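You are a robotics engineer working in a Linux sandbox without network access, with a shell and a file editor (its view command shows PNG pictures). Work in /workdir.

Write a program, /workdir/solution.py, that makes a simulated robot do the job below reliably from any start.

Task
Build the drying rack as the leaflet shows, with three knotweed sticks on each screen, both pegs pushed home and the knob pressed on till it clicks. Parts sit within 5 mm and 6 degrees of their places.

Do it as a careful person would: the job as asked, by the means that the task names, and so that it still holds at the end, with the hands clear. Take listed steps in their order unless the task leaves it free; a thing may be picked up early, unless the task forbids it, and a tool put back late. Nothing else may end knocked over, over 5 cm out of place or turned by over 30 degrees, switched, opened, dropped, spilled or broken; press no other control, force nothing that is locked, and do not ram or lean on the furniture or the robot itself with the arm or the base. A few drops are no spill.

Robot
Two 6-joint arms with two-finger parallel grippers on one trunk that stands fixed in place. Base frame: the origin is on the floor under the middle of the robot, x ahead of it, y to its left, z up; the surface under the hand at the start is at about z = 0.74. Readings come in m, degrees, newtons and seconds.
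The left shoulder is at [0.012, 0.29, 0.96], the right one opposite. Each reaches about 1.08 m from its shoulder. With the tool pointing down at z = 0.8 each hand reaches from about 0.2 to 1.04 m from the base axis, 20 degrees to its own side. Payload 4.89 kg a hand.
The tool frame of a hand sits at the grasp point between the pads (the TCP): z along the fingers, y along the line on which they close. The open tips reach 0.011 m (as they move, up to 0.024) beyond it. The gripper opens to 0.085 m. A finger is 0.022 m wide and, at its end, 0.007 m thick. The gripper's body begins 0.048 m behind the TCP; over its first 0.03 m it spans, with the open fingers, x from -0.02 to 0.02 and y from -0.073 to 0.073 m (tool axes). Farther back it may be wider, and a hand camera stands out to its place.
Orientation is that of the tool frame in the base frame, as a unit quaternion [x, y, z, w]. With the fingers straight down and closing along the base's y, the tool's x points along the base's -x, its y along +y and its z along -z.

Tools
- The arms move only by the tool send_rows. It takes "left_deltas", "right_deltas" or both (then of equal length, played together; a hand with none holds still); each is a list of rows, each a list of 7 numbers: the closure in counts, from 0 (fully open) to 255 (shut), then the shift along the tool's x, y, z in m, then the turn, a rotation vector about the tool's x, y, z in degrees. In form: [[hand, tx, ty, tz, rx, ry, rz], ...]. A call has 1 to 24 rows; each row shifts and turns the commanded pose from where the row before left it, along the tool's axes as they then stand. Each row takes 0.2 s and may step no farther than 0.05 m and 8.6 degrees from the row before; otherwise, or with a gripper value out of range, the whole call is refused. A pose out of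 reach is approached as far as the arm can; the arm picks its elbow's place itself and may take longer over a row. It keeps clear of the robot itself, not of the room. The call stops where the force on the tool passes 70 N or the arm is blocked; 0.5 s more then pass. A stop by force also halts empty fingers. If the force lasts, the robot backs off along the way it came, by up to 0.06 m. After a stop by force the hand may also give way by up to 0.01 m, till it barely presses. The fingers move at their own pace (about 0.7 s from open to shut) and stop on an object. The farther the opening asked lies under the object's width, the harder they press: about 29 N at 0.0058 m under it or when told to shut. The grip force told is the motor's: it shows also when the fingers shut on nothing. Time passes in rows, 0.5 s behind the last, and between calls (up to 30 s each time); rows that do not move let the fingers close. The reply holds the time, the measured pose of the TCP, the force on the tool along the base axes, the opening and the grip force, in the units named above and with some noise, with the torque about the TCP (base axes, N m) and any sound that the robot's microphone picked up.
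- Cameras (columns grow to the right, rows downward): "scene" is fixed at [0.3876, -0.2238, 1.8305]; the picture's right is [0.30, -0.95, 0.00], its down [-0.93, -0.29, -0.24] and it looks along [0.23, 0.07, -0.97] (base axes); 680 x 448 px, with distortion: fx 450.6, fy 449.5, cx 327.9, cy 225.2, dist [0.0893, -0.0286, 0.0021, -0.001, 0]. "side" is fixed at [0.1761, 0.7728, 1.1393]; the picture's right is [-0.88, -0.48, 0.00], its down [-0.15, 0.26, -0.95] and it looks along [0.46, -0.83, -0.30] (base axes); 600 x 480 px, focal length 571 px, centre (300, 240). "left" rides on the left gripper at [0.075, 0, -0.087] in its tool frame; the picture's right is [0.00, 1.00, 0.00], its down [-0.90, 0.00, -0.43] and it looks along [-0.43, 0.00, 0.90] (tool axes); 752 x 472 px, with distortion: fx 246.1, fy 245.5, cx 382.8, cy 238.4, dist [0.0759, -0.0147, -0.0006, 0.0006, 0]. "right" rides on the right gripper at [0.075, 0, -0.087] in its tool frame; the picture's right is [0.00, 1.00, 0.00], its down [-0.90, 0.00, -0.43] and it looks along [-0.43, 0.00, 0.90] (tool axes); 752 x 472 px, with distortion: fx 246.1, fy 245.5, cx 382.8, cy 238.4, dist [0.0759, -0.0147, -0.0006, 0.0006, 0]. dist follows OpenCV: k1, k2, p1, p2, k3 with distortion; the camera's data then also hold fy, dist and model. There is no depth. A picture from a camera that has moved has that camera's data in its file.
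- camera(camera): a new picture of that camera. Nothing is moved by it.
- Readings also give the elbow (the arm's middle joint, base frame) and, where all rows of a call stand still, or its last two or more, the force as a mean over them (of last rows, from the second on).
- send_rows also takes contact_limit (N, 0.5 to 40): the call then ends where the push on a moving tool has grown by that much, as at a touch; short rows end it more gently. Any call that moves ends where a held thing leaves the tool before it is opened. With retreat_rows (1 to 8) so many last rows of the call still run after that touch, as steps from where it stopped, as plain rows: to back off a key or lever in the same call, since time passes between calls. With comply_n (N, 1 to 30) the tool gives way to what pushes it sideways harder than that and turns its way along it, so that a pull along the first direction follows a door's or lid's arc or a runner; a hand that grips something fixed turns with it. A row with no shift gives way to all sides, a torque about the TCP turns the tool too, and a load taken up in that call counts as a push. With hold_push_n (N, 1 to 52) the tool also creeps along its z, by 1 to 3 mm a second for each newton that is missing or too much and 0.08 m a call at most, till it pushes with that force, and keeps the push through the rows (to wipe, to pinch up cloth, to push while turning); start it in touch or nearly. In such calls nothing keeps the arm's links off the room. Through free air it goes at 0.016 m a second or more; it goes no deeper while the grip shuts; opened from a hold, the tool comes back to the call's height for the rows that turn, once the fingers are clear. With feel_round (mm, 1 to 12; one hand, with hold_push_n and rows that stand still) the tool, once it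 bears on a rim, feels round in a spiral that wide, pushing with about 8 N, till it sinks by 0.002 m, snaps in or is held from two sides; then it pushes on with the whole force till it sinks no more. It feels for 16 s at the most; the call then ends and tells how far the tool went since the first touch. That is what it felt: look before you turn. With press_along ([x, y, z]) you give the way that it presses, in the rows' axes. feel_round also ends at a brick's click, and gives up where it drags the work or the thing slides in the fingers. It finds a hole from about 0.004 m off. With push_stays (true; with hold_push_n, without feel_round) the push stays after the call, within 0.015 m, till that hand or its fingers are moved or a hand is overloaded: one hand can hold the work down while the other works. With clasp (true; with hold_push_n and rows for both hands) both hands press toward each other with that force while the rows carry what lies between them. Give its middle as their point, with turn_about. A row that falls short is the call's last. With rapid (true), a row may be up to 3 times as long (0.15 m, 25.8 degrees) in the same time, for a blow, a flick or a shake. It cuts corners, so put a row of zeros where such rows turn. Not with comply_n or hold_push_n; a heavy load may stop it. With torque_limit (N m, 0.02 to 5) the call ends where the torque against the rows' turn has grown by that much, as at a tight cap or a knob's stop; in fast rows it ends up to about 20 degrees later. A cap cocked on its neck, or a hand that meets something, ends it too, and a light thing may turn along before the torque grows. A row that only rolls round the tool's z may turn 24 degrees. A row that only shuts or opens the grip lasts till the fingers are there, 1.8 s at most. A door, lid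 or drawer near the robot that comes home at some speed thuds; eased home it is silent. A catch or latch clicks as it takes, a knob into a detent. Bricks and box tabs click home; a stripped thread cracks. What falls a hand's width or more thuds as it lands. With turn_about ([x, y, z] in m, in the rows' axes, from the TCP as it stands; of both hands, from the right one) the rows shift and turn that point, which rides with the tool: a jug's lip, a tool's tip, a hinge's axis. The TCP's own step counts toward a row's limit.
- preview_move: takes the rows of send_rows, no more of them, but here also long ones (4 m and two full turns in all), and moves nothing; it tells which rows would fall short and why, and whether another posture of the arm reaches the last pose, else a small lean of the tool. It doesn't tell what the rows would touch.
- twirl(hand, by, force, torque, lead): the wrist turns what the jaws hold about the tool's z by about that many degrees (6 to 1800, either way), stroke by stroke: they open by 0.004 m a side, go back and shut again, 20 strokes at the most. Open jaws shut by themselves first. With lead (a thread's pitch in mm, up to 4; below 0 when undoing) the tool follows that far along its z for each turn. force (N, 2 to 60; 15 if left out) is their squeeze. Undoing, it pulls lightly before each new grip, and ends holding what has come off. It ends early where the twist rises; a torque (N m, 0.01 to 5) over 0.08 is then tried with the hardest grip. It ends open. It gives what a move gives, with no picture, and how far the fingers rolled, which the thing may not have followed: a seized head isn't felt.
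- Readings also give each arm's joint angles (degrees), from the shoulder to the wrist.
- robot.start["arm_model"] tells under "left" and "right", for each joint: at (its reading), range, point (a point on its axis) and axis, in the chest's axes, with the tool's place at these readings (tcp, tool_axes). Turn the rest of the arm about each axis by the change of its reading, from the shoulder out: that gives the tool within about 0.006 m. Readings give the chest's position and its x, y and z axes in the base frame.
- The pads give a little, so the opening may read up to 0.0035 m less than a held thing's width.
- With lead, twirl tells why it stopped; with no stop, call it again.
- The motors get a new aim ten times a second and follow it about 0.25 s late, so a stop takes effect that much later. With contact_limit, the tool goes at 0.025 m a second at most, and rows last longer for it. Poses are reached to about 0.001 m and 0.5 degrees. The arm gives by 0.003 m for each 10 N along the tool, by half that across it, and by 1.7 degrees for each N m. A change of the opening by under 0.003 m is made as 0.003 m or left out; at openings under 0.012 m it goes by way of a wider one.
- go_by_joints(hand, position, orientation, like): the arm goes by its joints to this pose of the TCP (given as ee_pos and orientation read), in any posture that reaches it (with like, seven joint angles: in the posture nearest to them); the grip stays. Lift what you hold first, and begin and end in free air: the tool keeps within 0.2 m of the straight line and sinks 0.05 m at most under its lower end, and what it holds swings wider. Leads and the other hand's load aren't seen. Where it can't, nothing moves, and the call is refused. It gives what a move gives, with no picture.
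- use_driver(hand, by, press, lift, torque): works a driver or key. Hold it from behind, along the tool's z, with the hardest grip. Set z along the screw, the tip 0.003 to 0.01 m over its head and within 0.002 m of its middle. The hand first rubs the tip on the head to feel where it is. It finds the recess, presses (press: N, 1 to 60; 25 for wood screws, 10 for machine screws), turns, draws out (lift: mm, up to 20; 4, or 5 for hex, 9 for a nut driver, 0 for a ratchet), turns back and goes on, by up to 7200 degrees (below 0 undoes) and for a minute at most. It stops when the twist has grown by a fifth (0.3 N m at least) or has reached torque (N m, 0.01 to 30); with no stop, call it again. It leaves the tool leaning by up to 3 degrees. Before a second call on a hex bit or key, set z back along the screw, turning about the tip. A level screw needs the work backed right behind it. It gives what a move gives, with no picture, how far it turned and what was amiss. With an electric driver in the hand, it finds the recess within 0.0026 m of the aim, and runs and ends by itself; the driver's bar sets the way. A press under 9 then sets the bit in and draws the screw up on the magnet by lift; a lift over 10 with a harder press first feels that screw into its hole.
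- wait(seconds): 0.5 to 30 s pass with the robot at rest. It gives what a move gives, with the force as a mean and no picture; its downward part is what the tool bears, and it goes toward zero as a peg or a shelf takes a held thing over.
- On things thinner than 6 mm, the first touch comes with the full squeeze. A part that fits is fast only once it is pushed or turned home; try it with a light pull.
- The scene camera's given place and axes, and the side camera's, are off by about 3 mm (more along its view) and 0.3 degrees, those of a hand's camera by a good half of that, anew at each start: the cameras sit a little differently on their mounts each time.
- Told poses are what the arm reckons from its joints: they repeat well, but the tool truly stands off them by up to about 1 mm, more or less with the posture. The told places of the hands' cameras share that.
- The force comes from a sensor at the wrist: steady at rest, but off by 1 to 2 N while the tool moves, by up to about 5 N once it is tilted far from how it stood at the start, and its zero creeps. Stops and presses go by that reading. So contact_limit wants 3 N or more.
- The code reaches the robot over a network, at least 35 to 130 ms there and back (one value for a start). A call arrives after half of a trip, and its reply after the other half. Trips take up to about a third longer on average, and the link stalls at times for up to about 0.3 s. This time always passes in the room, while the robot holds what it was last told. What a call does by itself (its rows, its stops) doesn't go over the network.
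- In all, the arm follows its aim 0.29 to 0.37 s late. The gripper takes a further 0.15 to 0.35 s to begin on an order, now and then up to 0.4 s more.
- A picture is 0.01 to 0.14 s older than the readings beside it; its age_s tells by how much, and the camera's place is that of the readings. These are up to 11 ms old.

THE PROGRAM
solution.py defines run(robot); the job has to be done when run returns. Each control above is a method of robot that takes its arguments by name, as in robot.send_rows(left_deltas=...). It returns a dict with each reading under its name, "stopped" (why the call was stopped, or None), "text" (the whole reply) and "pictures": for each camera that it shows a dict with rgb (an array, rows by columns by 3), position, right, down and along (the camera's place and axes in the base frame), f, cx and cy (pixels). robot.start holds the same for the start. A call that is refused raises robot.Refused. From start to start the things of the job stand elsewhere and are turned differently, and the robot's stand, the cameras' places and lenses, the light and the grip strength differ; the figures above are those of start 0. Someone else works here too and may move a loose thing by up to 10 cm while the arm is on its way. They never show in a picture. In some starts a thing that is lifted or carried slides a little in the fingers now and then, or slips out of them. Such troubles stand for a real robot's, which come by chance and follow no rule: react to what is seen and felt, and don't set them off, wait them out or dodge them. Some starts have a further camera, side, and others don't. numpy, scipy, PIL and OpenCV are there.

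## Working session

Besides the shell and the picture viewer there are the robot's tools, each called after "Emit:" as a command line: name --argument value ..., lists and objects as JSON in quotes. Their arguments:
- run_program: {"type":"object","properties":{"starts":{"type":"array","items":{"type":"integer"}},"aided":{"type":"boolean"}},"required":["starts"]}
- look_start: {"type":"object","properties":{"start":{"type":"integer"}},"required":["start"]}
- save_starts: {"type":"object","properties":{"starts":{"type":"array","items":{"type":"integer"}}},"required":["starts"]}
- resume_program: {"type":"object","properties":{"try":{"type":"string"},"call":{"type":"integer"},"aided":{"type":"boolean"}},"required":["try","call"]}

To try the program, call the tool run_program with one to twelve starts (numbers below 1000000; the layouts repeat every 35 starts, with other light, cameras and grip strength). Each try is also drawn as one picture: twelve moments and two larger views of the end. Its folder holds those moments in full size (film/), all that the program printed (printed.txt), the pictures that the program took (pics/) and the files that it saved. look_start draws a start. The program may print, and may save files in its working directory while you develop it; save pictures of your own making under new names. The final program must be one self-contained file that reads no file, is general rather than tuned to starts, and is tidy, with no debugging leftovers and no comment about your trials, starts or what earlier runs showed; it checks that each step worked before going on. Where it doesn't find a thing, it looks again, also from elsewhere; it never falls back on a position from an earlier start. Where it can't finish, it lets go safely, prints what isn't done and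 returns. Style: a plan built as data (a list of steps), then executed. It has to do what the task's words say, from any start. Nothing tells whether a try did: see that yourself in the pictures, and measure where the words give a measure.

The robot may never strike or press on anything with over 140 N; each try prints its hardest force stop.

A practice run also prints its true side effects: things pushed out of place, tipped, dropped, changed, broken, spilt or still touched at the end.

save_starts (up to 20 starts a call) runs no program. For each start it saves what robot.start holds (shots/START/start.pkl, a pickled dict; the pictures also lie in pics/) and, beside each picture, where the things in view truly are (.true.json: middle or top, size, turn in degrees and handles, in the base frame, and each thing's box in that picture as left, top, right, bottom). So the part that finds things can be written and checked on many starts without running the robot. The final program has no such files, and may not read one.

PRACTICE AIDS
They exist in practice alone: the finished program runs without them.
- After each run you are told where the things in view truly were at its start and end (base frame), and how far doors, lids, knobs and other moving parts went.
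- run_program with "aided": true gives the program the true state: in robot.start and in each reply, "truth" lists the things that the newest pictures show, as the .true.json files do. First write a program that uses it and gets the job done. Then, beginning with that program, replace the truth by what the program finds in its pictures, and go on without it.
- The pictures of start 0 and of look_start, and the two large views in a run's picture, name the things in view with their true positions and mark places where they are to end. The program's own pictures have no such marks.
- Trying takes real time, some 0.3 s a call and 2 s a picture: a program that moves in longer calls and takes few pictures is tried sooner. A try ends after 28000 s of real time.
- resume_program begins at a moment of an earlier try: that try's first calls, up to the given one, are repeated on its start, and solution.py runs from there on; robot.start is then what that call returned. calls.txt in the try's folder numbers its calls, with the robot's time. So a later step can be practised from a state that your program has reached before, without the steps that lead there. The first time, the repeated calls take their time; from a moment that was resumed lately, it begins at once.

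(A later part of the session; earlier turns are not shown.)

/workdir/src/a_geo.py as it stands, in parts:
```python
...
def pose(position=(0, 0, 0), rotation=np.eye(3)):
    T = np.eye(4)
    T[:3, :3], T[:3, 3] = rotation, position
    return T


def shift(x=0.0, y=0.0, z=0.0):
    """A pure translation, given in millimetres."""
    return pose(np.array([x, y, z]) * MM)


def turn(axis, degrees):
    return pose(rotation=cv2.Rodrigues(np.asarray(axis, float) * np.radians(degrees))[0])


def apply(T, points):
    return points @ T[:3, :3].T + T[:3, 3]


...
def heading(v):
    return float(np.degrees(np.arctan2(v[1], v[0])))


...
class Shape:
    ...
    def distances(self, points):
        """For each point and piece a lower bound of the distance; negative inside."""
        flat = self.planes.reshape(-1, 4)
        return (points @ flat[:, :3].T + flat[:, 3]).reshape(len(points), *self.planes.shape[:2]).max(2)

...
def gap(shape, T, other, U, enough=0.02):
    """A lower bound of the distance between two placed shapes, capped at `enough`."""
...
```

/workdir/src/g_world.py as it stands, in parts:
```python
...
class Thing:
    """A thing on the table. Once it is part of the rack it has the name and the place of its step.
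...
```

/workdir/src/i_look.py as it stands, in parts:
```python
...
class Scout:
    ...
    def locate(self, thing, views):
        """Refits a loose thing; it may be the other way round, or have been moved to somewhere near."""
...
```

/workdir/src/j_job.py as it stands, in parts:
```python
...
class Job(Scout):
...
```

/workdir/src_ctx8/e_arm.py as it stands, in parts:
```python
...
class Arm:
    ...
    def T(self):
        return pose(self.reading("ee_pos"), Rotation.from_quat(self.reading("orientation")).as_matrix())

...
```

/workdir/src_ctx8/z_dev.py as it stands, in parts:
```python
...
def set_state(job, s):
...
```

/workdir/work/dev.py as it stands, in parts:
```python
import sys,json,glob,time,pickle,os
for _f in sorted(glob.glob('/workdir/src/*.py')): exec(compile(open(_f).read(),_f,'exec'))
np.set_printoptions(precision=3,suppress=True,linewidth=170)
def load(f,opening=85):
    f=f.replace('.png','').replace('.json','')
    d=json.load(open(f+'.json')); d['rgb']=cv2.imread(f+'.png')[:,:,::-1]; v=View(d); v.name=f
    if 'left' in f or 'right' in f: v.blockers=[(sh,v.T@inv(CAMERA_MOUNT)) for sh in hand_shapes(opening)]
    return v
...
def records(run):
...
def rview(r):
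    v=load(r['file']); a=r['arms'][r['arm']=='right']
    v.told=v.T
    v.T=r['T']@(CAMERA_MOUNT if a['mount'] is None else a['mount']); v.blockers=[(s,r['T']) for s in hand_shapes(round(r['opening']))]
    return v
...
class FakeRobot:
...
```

```bash
cd /workdir && cp -r src src_ctx9 && cat src/a_geo.py
```

```text
import copy
import itertools
from collections import Counter
from contextlib import suppress
from dataclasses import dataclass, field, replace
from functools import cached_property, lru_cache, partial, reduce

import cv2
import numpy as np
from numpy.linalg import inv
from scipy.optimize import linprog
from scipy.spatial import ConvexHull
from scipy.spatial.transform import Rotation

MM = 0.001
X, Y, Z = np.eye(3)


# ---------------------------------------------------------------------------
# Poses: 4 x 4 matrices in metres; angles are given in degrees
# ---------------------------------------------------------------------------

def pose(position=(0, 0, 0), rotation=np.eye(3)):
    T = np.eye(4)
    T[:3, :3], T[:3, 3] = rotation, position
    return T


def shift(x=0.0, y=0.0, z=0.0):
    """A pure translation, given in millimetres."""
    return pose(np.array([x, y, z]) * MM)


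def turn(axis, degrees):
    return pose(rotation=cv2.Rodrigues(np.asarray(axis, float) * np.radians(degrees))[0])


def apply(T, points):
    return points @ T[:3, :3].T + T[:3, 3]


def unit(v):
    return v / np.maximum(np.linalg.norm(v, axis=-1, keepdims=True), 1e-12)


def rotvec(R):
    return Rotation.from_matrix(R[:3, :3]).as_rotvec()


def heading(v):
    return float(np.degrees(np.arctan2(v[1], v[0])))


def nudged(T, twist):
    """T after a shift and a turn (radians) along its own axes."""
    return T @ pose(twist[:3], cv2.Rodrigues(np.asarray(twist[3:], float))[0])


def twist_between(A, B):
    D = inv(A) @ B
    return np.r_[D[:3, 3], rotvec(D)]


def apart(A, B):
    """Distance in millimetres and angle in degrees between two poses."""
    twist = twist_between(A, B)
    return np.linalg.norm(twist[:3]) / MM, np.degrees(np.linalg.norm(twist[3:]))


def between(A, B, share):
    return nudged(A, share * twist_between(A, B))


def swept(*poses, stride):
    """The poses, with so many in between that no step is over `stride` millimetres or 7.5 degrees."""
    result = [poses[0]]
    for a, b in zip(poses, poses[1:]):
        distance, angle = apart(a, b)
        count = int(max(distance / stride, angle / 7.5)) + 1
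        result += [between(a, b, (k + 1) / count) for k in range(count)]
    return result


# ---------------------------------------------------------------------------
# Shapes: unions of convex pieces, with points sampled along their edges
# ---------------------------------------------------------------------------

def span(value):
    return (-value, value) if np.isscalar(value) else value


def box(x, y, z):
    """Corners of a box; each extent is a (low, high) pair or a half width."""
    return np.array(list(itertools.product(span(x), span(y), span(z))), float)


def loft(*boxes):
    return np.vstack([box(*b) for b in boxes])


def lathe(*rings, sides=24):
    """Points of a convex body of revolution about z, from (radius, z) rings."""
    a = np.linspace(0, 2 * np.pi, sides, endpoint=False)
    return np.vstack([np.c_[r * np.cos(a), r * np.sin(a), np.full(sides, z)] for r, z in rings])


def mirrored(pieces, axis):
    return list(pieces) + [p * (1 - 2 * axis) for p in pieces]


class Shape:
    """Built from point clouds in millimetres, one for each convex piece. A plain one is mere ground in pictures."""

    def __init__(self, pieces, spacing=3.0, plain=False):
        self.plain = plain
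        self.corners = [np.asarray(p, float) * MM for p in pieces]
        planes, samples, volumes = [], [], []
        for index, points in enumerate(self.corners):
            hull = ConvexHull(points)
            planes.append(np.unique(hull.equations.round(7), axis=0))
            volumes.append(hull.volume)
            samples += [(index, *s) for s in self._edge_samples(hull, spacing * MM)]
        most = max(map(len, planes))
        self.planes = np.array([np.vstack([p] + [p[:1]] * (most - len(p))) for p in planes])
        owner, point, tangent, first, second = (np.array(c) for c in zip(*samples))
        self.skeleton = np.vstack([point, [p.mean(0) for p in self.corners]])
        self.sketch = self.skeleton[::1 + len(self.skeleton) // 40]
        exposed = np.ones(len(point), bool)
        for probe in (first - second, second - first, first + second):
            depth = self.distances(point + 0.1 * MM * unit(probe))
            depth[np.arange(len(point)), owner] = 1.0
            exposed &= depth.min(1) > 1e-6
        self.points, self.tangents = point[exposed], tangent[exposed]
        self.faces = np.stack([first[exposed], second[exposed]], 1)
        self.creased = (first * second).sum(1)[exposed] < np.cos(np.radians(50))
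        every = np.vstack(self.corners)
        self.low, self.high = every.min(0), every.max(0)
        self.middle = (self.low + self.high) / 2
        self.centroid = np.average([p.mean(0) for p in self.corners], axis=0, weights=volumes)
        self.radius = np.linalg.norm(every - self.middle, axis=1).max()

    @staticmethod
    def _edge_samples(hull, spacing):
        normals = hull.equations[:, :3]
        for facet, neighbours in enumerate(hull.neighbors):
            for corner, other in enumerate(neighbours):
                if other > facet and normals[facet] @ normals[other] < 0.9999:
                    a, b = hull.points[np.delete(hull.simplices[facet], corner)]
                    count = int(np.linalg.norm(b - a) / spacing + 0.87) or 1
                    for share in (np.arange(count) + 0.5) / count:
                        yield a + share * (b - a), unit(b - a), normals[facet], normals[other]

    def distances(self, points):
        """For each point and piece a lower bound of the distance; negative inside."""
        flat = self.planes.reshape(-1, 4)
        return (points @ flat[:, :3].T + flat[:, 3]).reshape(len(points), *self.planes.shape[:2]).max(2)

    def box_distance(self, points):
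        return np.maximum(self.low - points, points - self.high).max(-1)

    def cast(self, eye, rays):
        """How many ray lengths from the eye each ray first meets the shape; inf if never. Each may have its own eye."""
        reach = np.full(len(rays), np.inf)
        near = np.linalg.norm(np.cross(unit(rays), self.middle - eye), axis=1) <= self.radius
        if near.any():
            flat, layout = self.planes.reshape(-1, 4), (-1, *self.planes.shape[:2])
            slope = (rays[near] @ flat[:, :3].T).reshape(layout)
            slope[np.abs(slope) < 1e-12] = 1e-12
            t = -((eye[near] if eye.ndim > 1 else eye) @ flat[:, :3].T + flat[:, 3]).reshape(layout) / slope
            enter = np.where(slope < 0, t, 0.0).max(2)
            leave = np.where(slope > 0, t, np.inf).min(2)
            reach[near] = np.where((0 < enter) & (enter < leave), enter, np.inf).min(1)
        return reach


def first_hits(eye, rays, placed):
    """How many ray lengths from the eye each ray first meets one of the (shape, pose) pairs."""
    return np.min([np.full(len(rays), np.inf), *(shape.cast(apply(inv(T), eye), rays @ T[:3, :3]) for shape, T in placed)], 0)


def gap(shape, T, other, U, enough=0.02):
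    """A lower bound of the distance between two placed shapes, capped at `enough`."""
    least = enough
    if np.linalg.norm(apply(T, shape.middle) - apply(U, other.middle)) < shape.radius + other.radius + enough:
        for a, b, into in ((shape, other, inv(U) @ T), (other, shape, inv(T) @ U)):
            points = apply(into, a.skeleton)
            points = points[b.box_distance(points) < least]
            if len(points):
                least = min(least, b.distances(points).min())
    return least


def resting(shape, T, others, level=True):
    """The pose after a shape has sunk and tipped onto what lies under it; what it barely overlaps does not count.

    If it is `level` already, it tips only on uneven ground.
    """
    points, centroid = apply(T, shape.skeleton[::1 + len(shape.skeleton) // 400]), apply(T, shape.centroid)
    down, head_start = np.broadcast_to(-Z, points.shape), 0.012
    drops = np.max([first_hits(points + head_start * Z + 2 * MM * aside, down, others) for aside in (X, -X, Y, -Y)], 0)
    drops = np.minimum(drops - head_start, 0.3)
    steepest = 0 if level and np.ptp(points[:, 2] - drops) < MM else 0.4
    levers = (points - centroid)[:, :2]
    rise, *slopes = linprog([1, *[MM] * 4], -np.c_[np.ones(len(points)), levers, -levers], drops,
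                            bounds=[(None, None), *[(0, steepest)] * 4]).x
    along_x, along_y = np.subtract(slopes[:2], slopes[2:])
    return pose(centroid + rise * Z) @ turn((along_y, -along_x, 0), np.degrees(1)) @ pose(-centroid) @ T
```

```bash
cd /workdir && sed -i "s#sorted(glob.glob('/workdir/src/\*.py'))#sorted(glob.glob('/workdir/'+os.environ.get('SRC','src')+'/*.py'))#" work/dev.py && cat > work/t_close.py <<'E'
# t_close.py part nparts kinds n : perturb the believed pose before a close look, see whether locate gets back to the same place
import os; os.environ['OPENBLAS_NUM_THREADS']='1'; os.environ['OMP_NUM_THREADS']='1'
exec(open('/workdir/work/dev.py').read())
import re
cv2.setNumThreads(1)
note=lambda *a:None
part,parts=int(sys.argv[1]),int(sys.argv[2]); kinds=sys.argv[3].split(','); per=int(sys.argv[4])
runs=sorted(d.split('/')[-1] for d in glob.glob('/workdir/runs/028_start*')+glob.glob('/workdir/runs/030_start*'))
stat=Counter(); cpu=Counter()
for run in runs[part::parts]:
    A=records(run); L=open(f'/workdir/runs/{run}/log.txt').read().splitlines(); rng=np.random.default_rng(int(run.split('start')[1]))
    looks={}
    for i,l in enumerate(L):
        m=re.match(r'\[(\d+)\] refit (\w+) e([\d.]+) c([\d.]+) n\d+ at \[(.*?)\]',l)
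        if m and ' pic ' in L[i-1] and 'settled' in L[i+3] and float(m[3])>0.45: looks.setdefault(m[2],[]).append((int(m[1]),np.array(eval(m[5]))/1000))
    start=pickle.load(open(f'/workdir/runs/{run}/state_0.pkl','rb'))['start']
    for k in kinds:
        for c,p in looks.get(k,[])[:2]:
            r=A[c]; v=rview(r)
            def fresh():
                job=Job(FakeRobot(start)); set_state(job,r)
                return job,min((t for t in job.world.things if t.kind.name==k),key=lambda t:np.linalg.norm(t.T[:3,3]-p))
            job,th=fresh(); job.locate(th,[v]); ref=Thing(th.kind,th.T)
            for n in range(per):
                job,th=fresh(); d=rng.uniform(8,45); a=rng.choice([0,90,180,270,rng.uniform(0,360),rng.uniform(0,360)])+heading(ref.T[:,0]); rot=rng.choice([0,0,rng.uniform(-12,12)])+(180 if k=='side' and rng.random()<0.3 else 0)
                M=pose(ref.middle); th.T=shift(d*np.cos(np.radians(a)),d*np.sin(np.radians(a)))@M@turn(Z,rot)@inv(M)@ref.T
                if any(o is not th and o.kind is th.kind and gap(*o.placed,*th.placed)<0 for o in job.world.things): continue
                t=time.process_time(); res=job.locate(th,[v]); cpu[k]+=time.process_time()-t
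                err=th.kind.shape.distances(apply(inv(ref.T)@th.T,th.kind.shape.skeleton)).min(1).max()*1000
                out='lost' if not res.believed else 'ok' if err<2.5 else 'WRONG'
                stat[k,out]+=1
                if out!='ok': print(run,c,k,out,'d %.0f a %.0f rot %.0f'%(d,(a-heading(ref.T[:,0]))%360,rot),'err %.0f'%err,'e%.2f c%.2f'%(res.edges,res.colour),flush=True)
print(sorted(stat.items()),{k:round(v) for k,v in cpu.items()})
E
cat > work/two.sh <<'E'
#!/bin/bash
# two.sh script args... : run both halves in parallel
s=$1; shift
python /workdir/work/$s 0 2 "$@" > /tmp/h0.txt 2>&1 &
python /workdir/work/$s 1 2 "$@" > /tmp/h1.txt 2>&1
wait; cat /tmp/h0.txt /tmp/h1.txt
E
chmod +x work/two.sh; time SRC=src_ctx9 work/two.sh t_close.py side,screen,stick,rail,peg,knob 2 | tail -70
```

```text
028_start194 30 side WRONG d 40 a 90 rot 0 err 38 e0.38 c0.90
028_start194 30 side WRONG d 19 a 270 rot 180 err 20 e0.46 c0.75
028_start194 68 side WRONG d 20 a 270 rot 1 err 20 e0.48 c0.74
028_start197 113 stick WRONG d 23 a 0 rot 0 err 18 e0.45 c0.74
028_start202 30 side WRONG d 21 a 90 rot -5 err 11 e0.45 c0.93
028_start202 30 side WRONG d 29 a 76 rot -4 err 21 e0.49 c0.92
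028_start202 308 rail WRONG d 23 a 242 rot 0 err 11 e0.46 c0.74
028_start207 30 side WRONG d 18 a 178 rot 0 err 7 e0.40 c0.84
030_start300 30 side WRONG d 33 a 137 rot 0 err 29 e0.37 c0.90
030_start300 340 rail WRONG d 36 a 180 rot 0 err 39 e0.46 c0.73
030_start302 49 side WRONG d 20 a 49 rot 0 err 19 e0.53 c0.89
030_start302 324 rail WRONG d 18 a 0 rot 0 err 10 e0.51 c0.74
030_start302 800 knob WRONG d 24 a 180 rot -6 err 12 e0.40 c0.86
030_start308 58 side WRONG d 33 a 90 rot 180 err 32 e0.46 c0.90
030_start310 30 side lost d 27 a 180 rot 174 err 33 e0.31 c0.36
030_start310 88 stick WRONG d 9 a 336 rot 0 err 8 e0.62 c0.70
030_start310 91 stick WRONG d 24 a 0 rot 0 err 8 e0.60 c0.71
[(('knob', 'WRONG'), 1), (('knob', 'ok'), 21), (('peg', 'ok'), 40), (('rail', 'WRONG'), 3), (('rail', 'ok'), 21), (('screen', 'ok'), 40), (('side', 'WRONG'), 9), (('side', 'lost'), 1), (('side', 'ok'), 36), (('stick', 'WRONG'), 3), (('stick', 'ok'), 36)] {'side': 24, 'screen': 24, 'stick': 12, 'rail': 11, 'peg': 37, 'knob': 14}
028_start196 30 side WRONG d 11 a 133 rot 10 err 3 e0.45 c0.79
028_start198 30 side WRONG d 25 a 94 rot 3 err 11 e0.48 c0.89
028_start198 146 screen WRONG d 33 a 90 rot 0 err 6 e0.37 c0.77
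028_start198 146 screen WRONG d 28 a 0 rot 0 err 20 e0.39 c0.73
028_start201 30 side lost d 45 a 193 rot 0 err 43 e0.24 c0.04
028_start201 30 side WRONG d 14 a 270 rot 0 err 14 e0.69 c0.89
028_start203 58 side WRONG d 37 a 180 rot 0 err 51 e0.62 c0.54
028_start203 58 side lost d 31 a 158 rot 172 err 36 e0.33 c0.50
028_start203 541 peg WRONG d 38 a 270 rot 0 err 62 e0.73 c0.93
028_start205 88 stick WRONG d 27 a 350 rot 0 err 9 e0.51 c0.60
028_start209 30 side WRONG d 19 a 247 rot 0 err 9 e0.46 c0.84
030_start301 30 side WRONG d 23 a 180 rot 9 err 11 e0.46 c0.78
030_start301 49 side WRONG d 15 a 90 rot 0 err 14 e0.48 c0.90
030_start301 87 stick WRONG d 37 a 97 rot 0 err 58 e0.43 c0.92
030_start301 301 rail WRONG d 42 a 180 rot 0 err 39 e0.54 c0.65
030_start303 30 side WRONG d 16 a 90 rot 180 err 11 e0.45 c0.90
030_start303 30 side WRONG d 24 a 270 rot 180 err 22 e0.52 c0.70
030_start305 77 side WRONG d 18 a 0 rot 0 err 6 e0.47 c0.89
030_start305 77 side WRONG d 13 a 270 rot 0 err 12 e0.43 c0.80
030_start309 30 side WRONG d 28 a 109 rot 0 err 28 e0.47 c0.96
030_start309 107 stick WRONG d 32 a 226 rot 0 err 13 e0.50 c0.72
030_start309 299 rail WRONG d 42 a 180 rot 0 err 40 e0.52 c0.68
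030_start311 29 stick WRONG d 24 a 270 rot 5 err 18 e0.48 c0.72
030_start311 382 peg lost d 44 a 22 rot 0 err 40 e0.00 c-0.15
[(('knob', 'ok'), 20), (('peg', 'WRONG'), 1), (('peg', 'lost'), 1), (('peg', 'ok'), 36), (('rail', 'WRONG'), 2), (('rail', 'ok'), 20), (('screen', 'WRONG'), 2), (('screen', 'ok'), 40), (('side', 'WRONG'), 12), (('side', 'lost'), 2), (('side', 'ok'), 34), (('stick', 'WRONG'), 4), (('stick', 'ok'), 38)] {'side': 22, 'screen': 29, 'stick': 14, 'rail': 10, 'peg': 31, 'knob': 19}
real	2m32.084s
user	4m54.897s
sys	0m2.893s
```

```bash
cd /workdir; wc -l src/*
```

```text
   207 src/a_geo.py
    94 src/b_shapes.py
   272 src/c_vis.py
   265 src/d_find.py
   162 src/e_arm.py
   159 src/f_plan.py
   228 src/g_world.py
   219 src/h_choose.py
   227 src/i_look.py
   315 src/j_job.py
   164 src/z_dev.py
  2312 total
```

```bash
cd /workdir; cat src/a_geo.py src/b_shapes.py
```

```text
import copy
import itertools
from collections import Counter
from contextlib import suppress
from dataclasses import dataclass, field, replace
from functools import cached_property, lru_cache, partial, reduce

import cv2
import numpy as np
from numpy.linalg import inv
from scipy.optimize import linprog
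from scipy.spatial import ConvexHull
from scipy.spatial.transform import Rotation

MM = 0.001
X, Y, Z = np.eye(3)


# ---------------------------------------------------------------------------
# Poses: 4 x 4 matrices in metres; angles are given in degrees
# ---------------------------------------------------------------------------

def pose(position=(0, 0, 0), rotation=np.eye(3)):
    T = np.eye(4)
    T[:3, :3], T[:3, 3] = rotation, position
    return T


def shift(x=0.0, y=0.0, z=0.0):
    """A pure translation, given in millimetres."""
    return pose(np.array([x, y, z]) * MM)


def turn(axis, degrees):
    return pose(rotation=cv2.Rodrigues(np.asarray(axis, float) * np.radians(degrees))[0])


def apply(T, points):
    return points @ T[:3, :3].T + T[:3, 3]


def unit(v):
    return v / np.maximum(np.linalg.norm(v, axis=-1, keepdims=True), 1e-12)


def rotvec(R):
    return Rotation.from_matrix(R[:3, :3]).as_rotvec()


def heading(v):
    return float(np.degrees(np.arctan2(v[1], v[0])))


def nudged(T, twist):
    """T after a shift and a turn (radians) along its own axes."""
    return T @ pose(twist[:3], cv2.Rodrigues(np.asarray(twist[3:], float))[0])


def twist_between(A, B):
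    D = inv(A) @ B
    return np.r_[D[:3, 3], rotvec(D)]


def apart(A, B):
    """Distance in millimetres and angle in degrees between two poses."""
    twist = twist_between(A, B)
    return np.linalg.norm(twist[:3]) / MM, np.degrees(np.linalg.norm(twist[3:]))


def between(A, B, share):
    return nudged(A, share * twist_between(A, B))


def swept(*poses, stride):
    """The poses, with so many in between that no step is over `stride` millimetres or 7.5 degrees."""
    result = [poses[0]]
    for a, b in zip(poses, poses[1:]):
        distance, angle = apart(a, b)
        count = int(max(distance / stride, angle / 7.5)) + 1
        result += [between(a, b, (k + 1) / count) for k in range(count)]
    return result


# ---------------------------------------------------------------------------
# Shapes: unions of convex pieces, with points sampled along their edges
# ---------------------------------------------------------------------------

def span(value):
    return (-value, value) if np.isscalar(value) else value


def box(x, y, z):
    """Corners of a box; each extent is a (low, high) pair or a half width."""
    return np.array(list(itertools.product(span(x), span(y), span(z))), float)


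def loft(*boxes):
    return np.vstack([box(*b) for b in boxes])


def lathe(*rings, sides=24):
    """Points of a convex body of revolution about z, from (radius, z) rings."""
    a = np.linspace(0, 2 * np.pi, sides, endpoint=False)
    return np.vstack([np.c_[r * np.cos(a), r * np.sin(a), np.full(sides, z)] for r, z in rings])


def mirrored(pieces, axis):
    return list(pieces) + [p * (1 - 2 * axis) for p in pieces]


class Shape:
    """Built from point clouds in millimetres, one for each convex piece. A plain one is mere ground in pictures."""

    def __init__(self, pieces, spacing=3.0, plain=False):
        self.plain = plain
        self.corners = [np.asarray(p, float) * MM for p in pieces]
        planes, samples, volumes = [], [], []
        for index, points in enumerate(self.corners):
            hull = ConvexHull(points)
            planes.append(np.unique(hull.equations.round(7), axis=0))
            volumes.append(hull.volume)
            samples += [(index, *s) for s in self._edge_samples(hull, spacing * MM)]
        most = max(map(len, planes))
        self.planes = np.array([np.vstack([p] + [p[:1]] * (most - len(p))) for p in planes])
        owner, point, tangent, first, second = (np.array(c) for c in zip(*samples))
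        self.skeleton = np.vstack([point, [p.mean(0) for p in self.corners]])
        self.sketch = self.skeleton[::1 + len(self.skeleton) // 40]
        exposed = np.ones(len(point), bool)
        for probe in (first - second, second - first, first + second):
            depth = self.distances(point + 0.1 * MM * unit(probe))
            depth[np.arange(len(point)), owner] = 1.0
            exposed &= depth.min(1) > 1e-6
        self.points, self.tangents = point[exposed], tangent[exposed]
        self.faces = np.stack([first[exposed], second[exposed]], 1)
        self.creased = (first * second).sum(1)[exposed] < np.cos(np.radians(50))
        every = np.vstack(self.corners)
        self.low, self.high = every.min(0), every.max(0)
        self.middle = (self.low + self.high) / 2
        self.centroid = np.average([p.mean(0) for p in self.corners], axis=0, weights=volumes)
        self.radius = np.linalg.norm(every - self.middle, axis=1).max()

    @staticmethod
    def _edge_samples(hull, spacing):
        normals = hull.equations[:, :3]
        for facet, neighbours in enumerate(hull.neighbors):
            for corner, other in enumerate(neighbours):
                if other > facet and normals[facet] @ normals[other] < 0.9999:
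                    a, b = hull.points[np.delete(hull.simplices[facet], corner)]
                    count = int(np.linalg.norm(b - a) / spacing + 0.87) or 1
                    for share in (np.arange(count) + 0.5) / count:
                        yield a + share * (b - a), unit(b - a), normals[facet], normals[other]

    def distances(self, points):
        """For each point and piece a lower bound of the distance; negative inside."""
        flat = self.planes.reshape(-1, 4)
        return (points @ flat[:, :3].T + flat[:, 3]).reshape(len(points), *self.planes.shape[:2]).max(2)

    def box_distance(self, points):
        return np.maximum(self.low - points, points - self.high).max(-1)

    def cast(self, eye, rays):
        """How many ray lengths from the eye each ray first meets the shape; inf if never. Each may have its own eye."""
        reach = np.full(len(rays), np.inf)
        near = np.linalg.norm(np.cross(unit(rays), self.middle - eye), axis=1) <= self.radius
        if near.any():
            flat, layout = self.planes.reshape(-1, 4), (-1, *self.planes.shape[:2])
            slope = (rays[near] @ flat[:, :3].T).reshape(layout)
            slope[np.abs(slope) < 1e-12] = 1e-12
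            t = -((eye[near] if eye.ndim > 1 else eye) @ flat[:, :3].T + flat[:, 3]).reshape(layout) / slope
            enter = np.where(slope < 0, t, 0.0).max(2)
            leave = np.where(slope > 0, t, np.inf).min(2)
            reach[near] = np.where((0 < enter) & (enter < leave), enter, np.inf).min(1)
        return reach


def first_hits(eye, rays, placed):
    """How many ray lengths from the eye each ray first meets one of the (shape, pose) pairs."""
    return np.min([np.full(len(rays), np.inf), *(shape.cast(apply(inv(T), eye), rays @ T[:3, :3]) for shape, T in placed)], 0)


def gap(shape, T, other, U, enough=0.02):
    """A lower bound of the distance between two placed shapes, capped at `enough`."""
    least = enough
    if np.linalg.norm(apply(T, shape.middle) - apply(U, other.middle)) < shape.radius + other.radius + enough:
        for a, b, into in ((shape, other, inv(U) @ T), (other, shape, inv(T) @ U)):
            points = apply(into, a.skeleton)
            points = points[b.box_distance(points) < least]
            if len(points):
                least = min(least, b.distances(points).min())
    return least


def resting(shape, T, others, level=True):
    """The pose after a shape has sunk and tipped onto what lies under it; what it barely overlaps does not count.

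    If it is `level` already, it tips only on uneven ground.
    """
    points, centroid = apply(T, shape.skeleton[::1 + len(shape.skeleton) // 400]), apply(T, shape.centroid)
    down, head_start = np.broadcast_to(-Z, points.shape), 0.012
    drops = np.max([first_hits(points + head_start * Z + 2 * MM * aside, down, others) for aside in (X, -X, Y, -Y)], 0)
    drops = np.minimum(drops - head_start, 0.3)
    steepest = 0 if level and np.ptp(points[:, 2] - drops) < MM else 0.4
    levers = (points - centroid)[:, :2]
    rise, *slopes = linprog([1, *[MM] * 4], -np.c_[np.ones(len(points)), levers, -levers], drops,
                            bounds=[(None, None), *[(0, steepest)] * 4]).x
    along_x, along_y = np.subtract(slopes[:2], slopes[2:])
    return pose(centroid + rise * Z) @ turn((along_y, -along_x, 0), np.degrees(1)) @ pose(-centroid) @ T


# ---------------------------------------------------------------------------
# The parts and the hand, in millimetres
# ---------------------------------------------------------------------------

TABLE_Z = 0.740
MAT_Z = 0.749
SLOT_X = 66.4
SIDE_HEIGHT = 141.5
RUNNER_TOPS = (15.1, 57.3, 99.5)
NOTCH_PITCH = 34.0


def plate(length, width, z, holes):
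    """A plate with square-cornered holes along x, each (centre, half length, half width)."""
    pieces, x = [], -length
    for centre, half, across in holes:
        pieces += [box((x, centre - half), width, z), *mirrored([box((centre - half, centre + half), (across, width), z)], Y)]
        x = centre + half
    return pieces + [box((x, length), width, z)]


def side_pieces():
    """Origin between the lower shoulders, runners towards +x."""
    pieces = [box(5, 55, (0, SIDE_HEIGHT)), loft((5, 30, (-20.5, 0)), (3, 28, (-24.5, -24.5))),
              box(5, 12, (SIDE_HEIGHT, 153.1)), *mirrored([box(5, (4.7, 12), (153.1, 163))], Y),
              loft((5, 12, (163, 168)), (2.6, 9.5, (172.5, 172.5)))]
    return pieces + [loft(((5, 13), 55, (z - 7, z - 2.4)), ((5, 13), 50.3, (z, z))) for z in RUNNER_TOPS]


def screen_pieces():
    """Origin under the middle notch, pull towards -y."""
    half = [loft(((52, 60), (-55.6, 46), (0, 12)), ((54, 58), (55, 55), (2, 10))),
            *(box((x - 4.9, x + 4.9), (-55.6, 47), (0.5, 4)) for x in (18, 36)),
            *mirrored([box((33.2, 38.8), y, (4, 11.8)) for y in ((8.9, 25.1), (42.9, 46.5))], Y)]
    return [box(69, (-61.1, -55.6), (0, 22)), box(7.5, (-78.7, -61.1), (3.4, 20.7)),
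            box(4.9, (-55.6, 47), (0.5, 4)), box(52, (47, 53), (0, 9.2)), *mirrored(half, X)]


HALF_TURN = turn(Z, 180)
BASE = Shape(plate(95, 62, (-32, 0), [(-SLOT_X, 5.7, 30.7), (SLOT_X, 5.7, 30.7)]), 4)
SIDE = Shape(side_pieces())
SCREEN = Shape(screen_pieces())
STICK = Shape([lathe((radius, -end), (radius, end))[:, [2, 0, 1]] for radius, end in ((7.8, 48.8), (3.8, 49.1))])
RAIL = Shape(plate(100, 22, (0, 12), [(-SLOT_X, 5.8, 13), (0, 4.4, 4.4), (SLOT_X, 5.8, 13)]), 2)
RAIL_HOLE = Shape([box(4.4, 4.4, (-0.1, 0))], 0.8)
PEG = Shape([box((-15.2, 0), 6.5, (-3.9, 13.6)), loft(((0, 20.3), 3.9, 3.9), ((26.2, 26.2), 2.5, 2.5))], 1.2)
KNOB = Shape([lathe((2.9, -10.1), (4, -8.1), (4, 0)), lathe((10.9, 0), (10.9, 2), (8, 8.2)),
              lathe((8, 8.2), (13.8, 14), (13.8, 25), (11.7, 27.4))], 1.5)
KNOB_HOLDER = Shape(plate(15, 15, (0, 12), [(0, 4.6, 4.6)]), 2)
SIDE_HOLDER = Shape([p + (0, 0, -25) for p in plate(18, 43, (0, 24.5), [(0, 5.7, 30.7)])], 5)
LEAFLET = Shape([apply(turn(Y, 30), box((0, 2), 210, (0, 300)))], 8, plain=True)
TABLE = Shape([box(2000, 2000, (-100, 0))], 2000, plain=True)
CLEATS = Shape([box(6.5, 2.75, 3) + (31 * k - 0.8, y, 7.5) for k in np.arange(-4.5, 5) for y in (50.25, 110.75)], plain=True)
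MATS = [Shape([box(150, half, 4.5)], 8, plain=True) for half in (153, 143.5)]

CAMERA_MOUNT = pose((0.075, 0, -0.087), np.array([[0, 1, 0], [-0.9031, 0, -0.4294], [-0.4294, 0, 0.9031]]).T)
FULL_OPENING = 85.2


def tip_depth(opening):
    """How far the fingertips reach beyond the TCP; the pads swing on a link."""
    return np.sqrt(57.5 ** 2 - (opening / 2 - 5.6) ** 2) - 33.0


def pad_pieces(opening):
    inner, tip = opening / 2, tip_depth(opening)
    return mirrored([loft((11, (inner, inner + 6.5), (tip - 37.5, tip - 1.5)), (9.5, (inner, inner + 6.5), (tip, tip)))], Y)


OPEN_PADS = Shape([p + (0.15, 0, 0.5) for p in pad_pieces(FULL_OPENING)], 1)


@lru_cache(maxsize=None)
def hand_shapes(opening):
    """The fingertips and the rest of the hand, in the tool's frame."""
    inner, tip = opening / 2, tip_depth(opening)
    swing = 0.8 * (1 - opening / FULL_OPENING) - 0.12
    knuckle = (30.6 + 31.7 * np.cos(swing), -83.5 + 31.7 * np.sin(swing))
    pivot, heel = (inner + 7.5, tip - 44.5), (inner + 25.5, tip - 51)

    def joints(half_width, *centres):
        return np.vstack([lathe((6.5, -half_width), (6.5, half_width), sides=8)[:, [2, 0, 1]] + (0, *c) for c in centres])

    def prism(half_width, *corners):
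        return np.array([(x, y, z) for x, z in corners for y in span(half_width)])

    backing = box(11, (inner + 6.5, inner + 12.5), (tip - 40, tip - 6))
    links = [np.vstack([joints(15, pivot), joints(20, (13.2, -77.5))]), joints(15, pivot, heel, knuckle, (30.6, -83.5))]
    body = [loft((14, 15, (-48, -48)), (14, 39, (-98, -80))), lathe((38, -97), (38, -145), sides=12),
            box((-54, -30), 16, (-118, -82))]
    camera = [prism(13, (62, -93), (87, -81), (97, -101), (72, -113)), prism(6, (36, -108), (36, -121), (70, -94), (74, -104))]
    return Shape([*pad_pieces(opening), *mirrored([backing], Y)], 3), Shape([*mirrored(links, Y), *body, *camera], 6)
```

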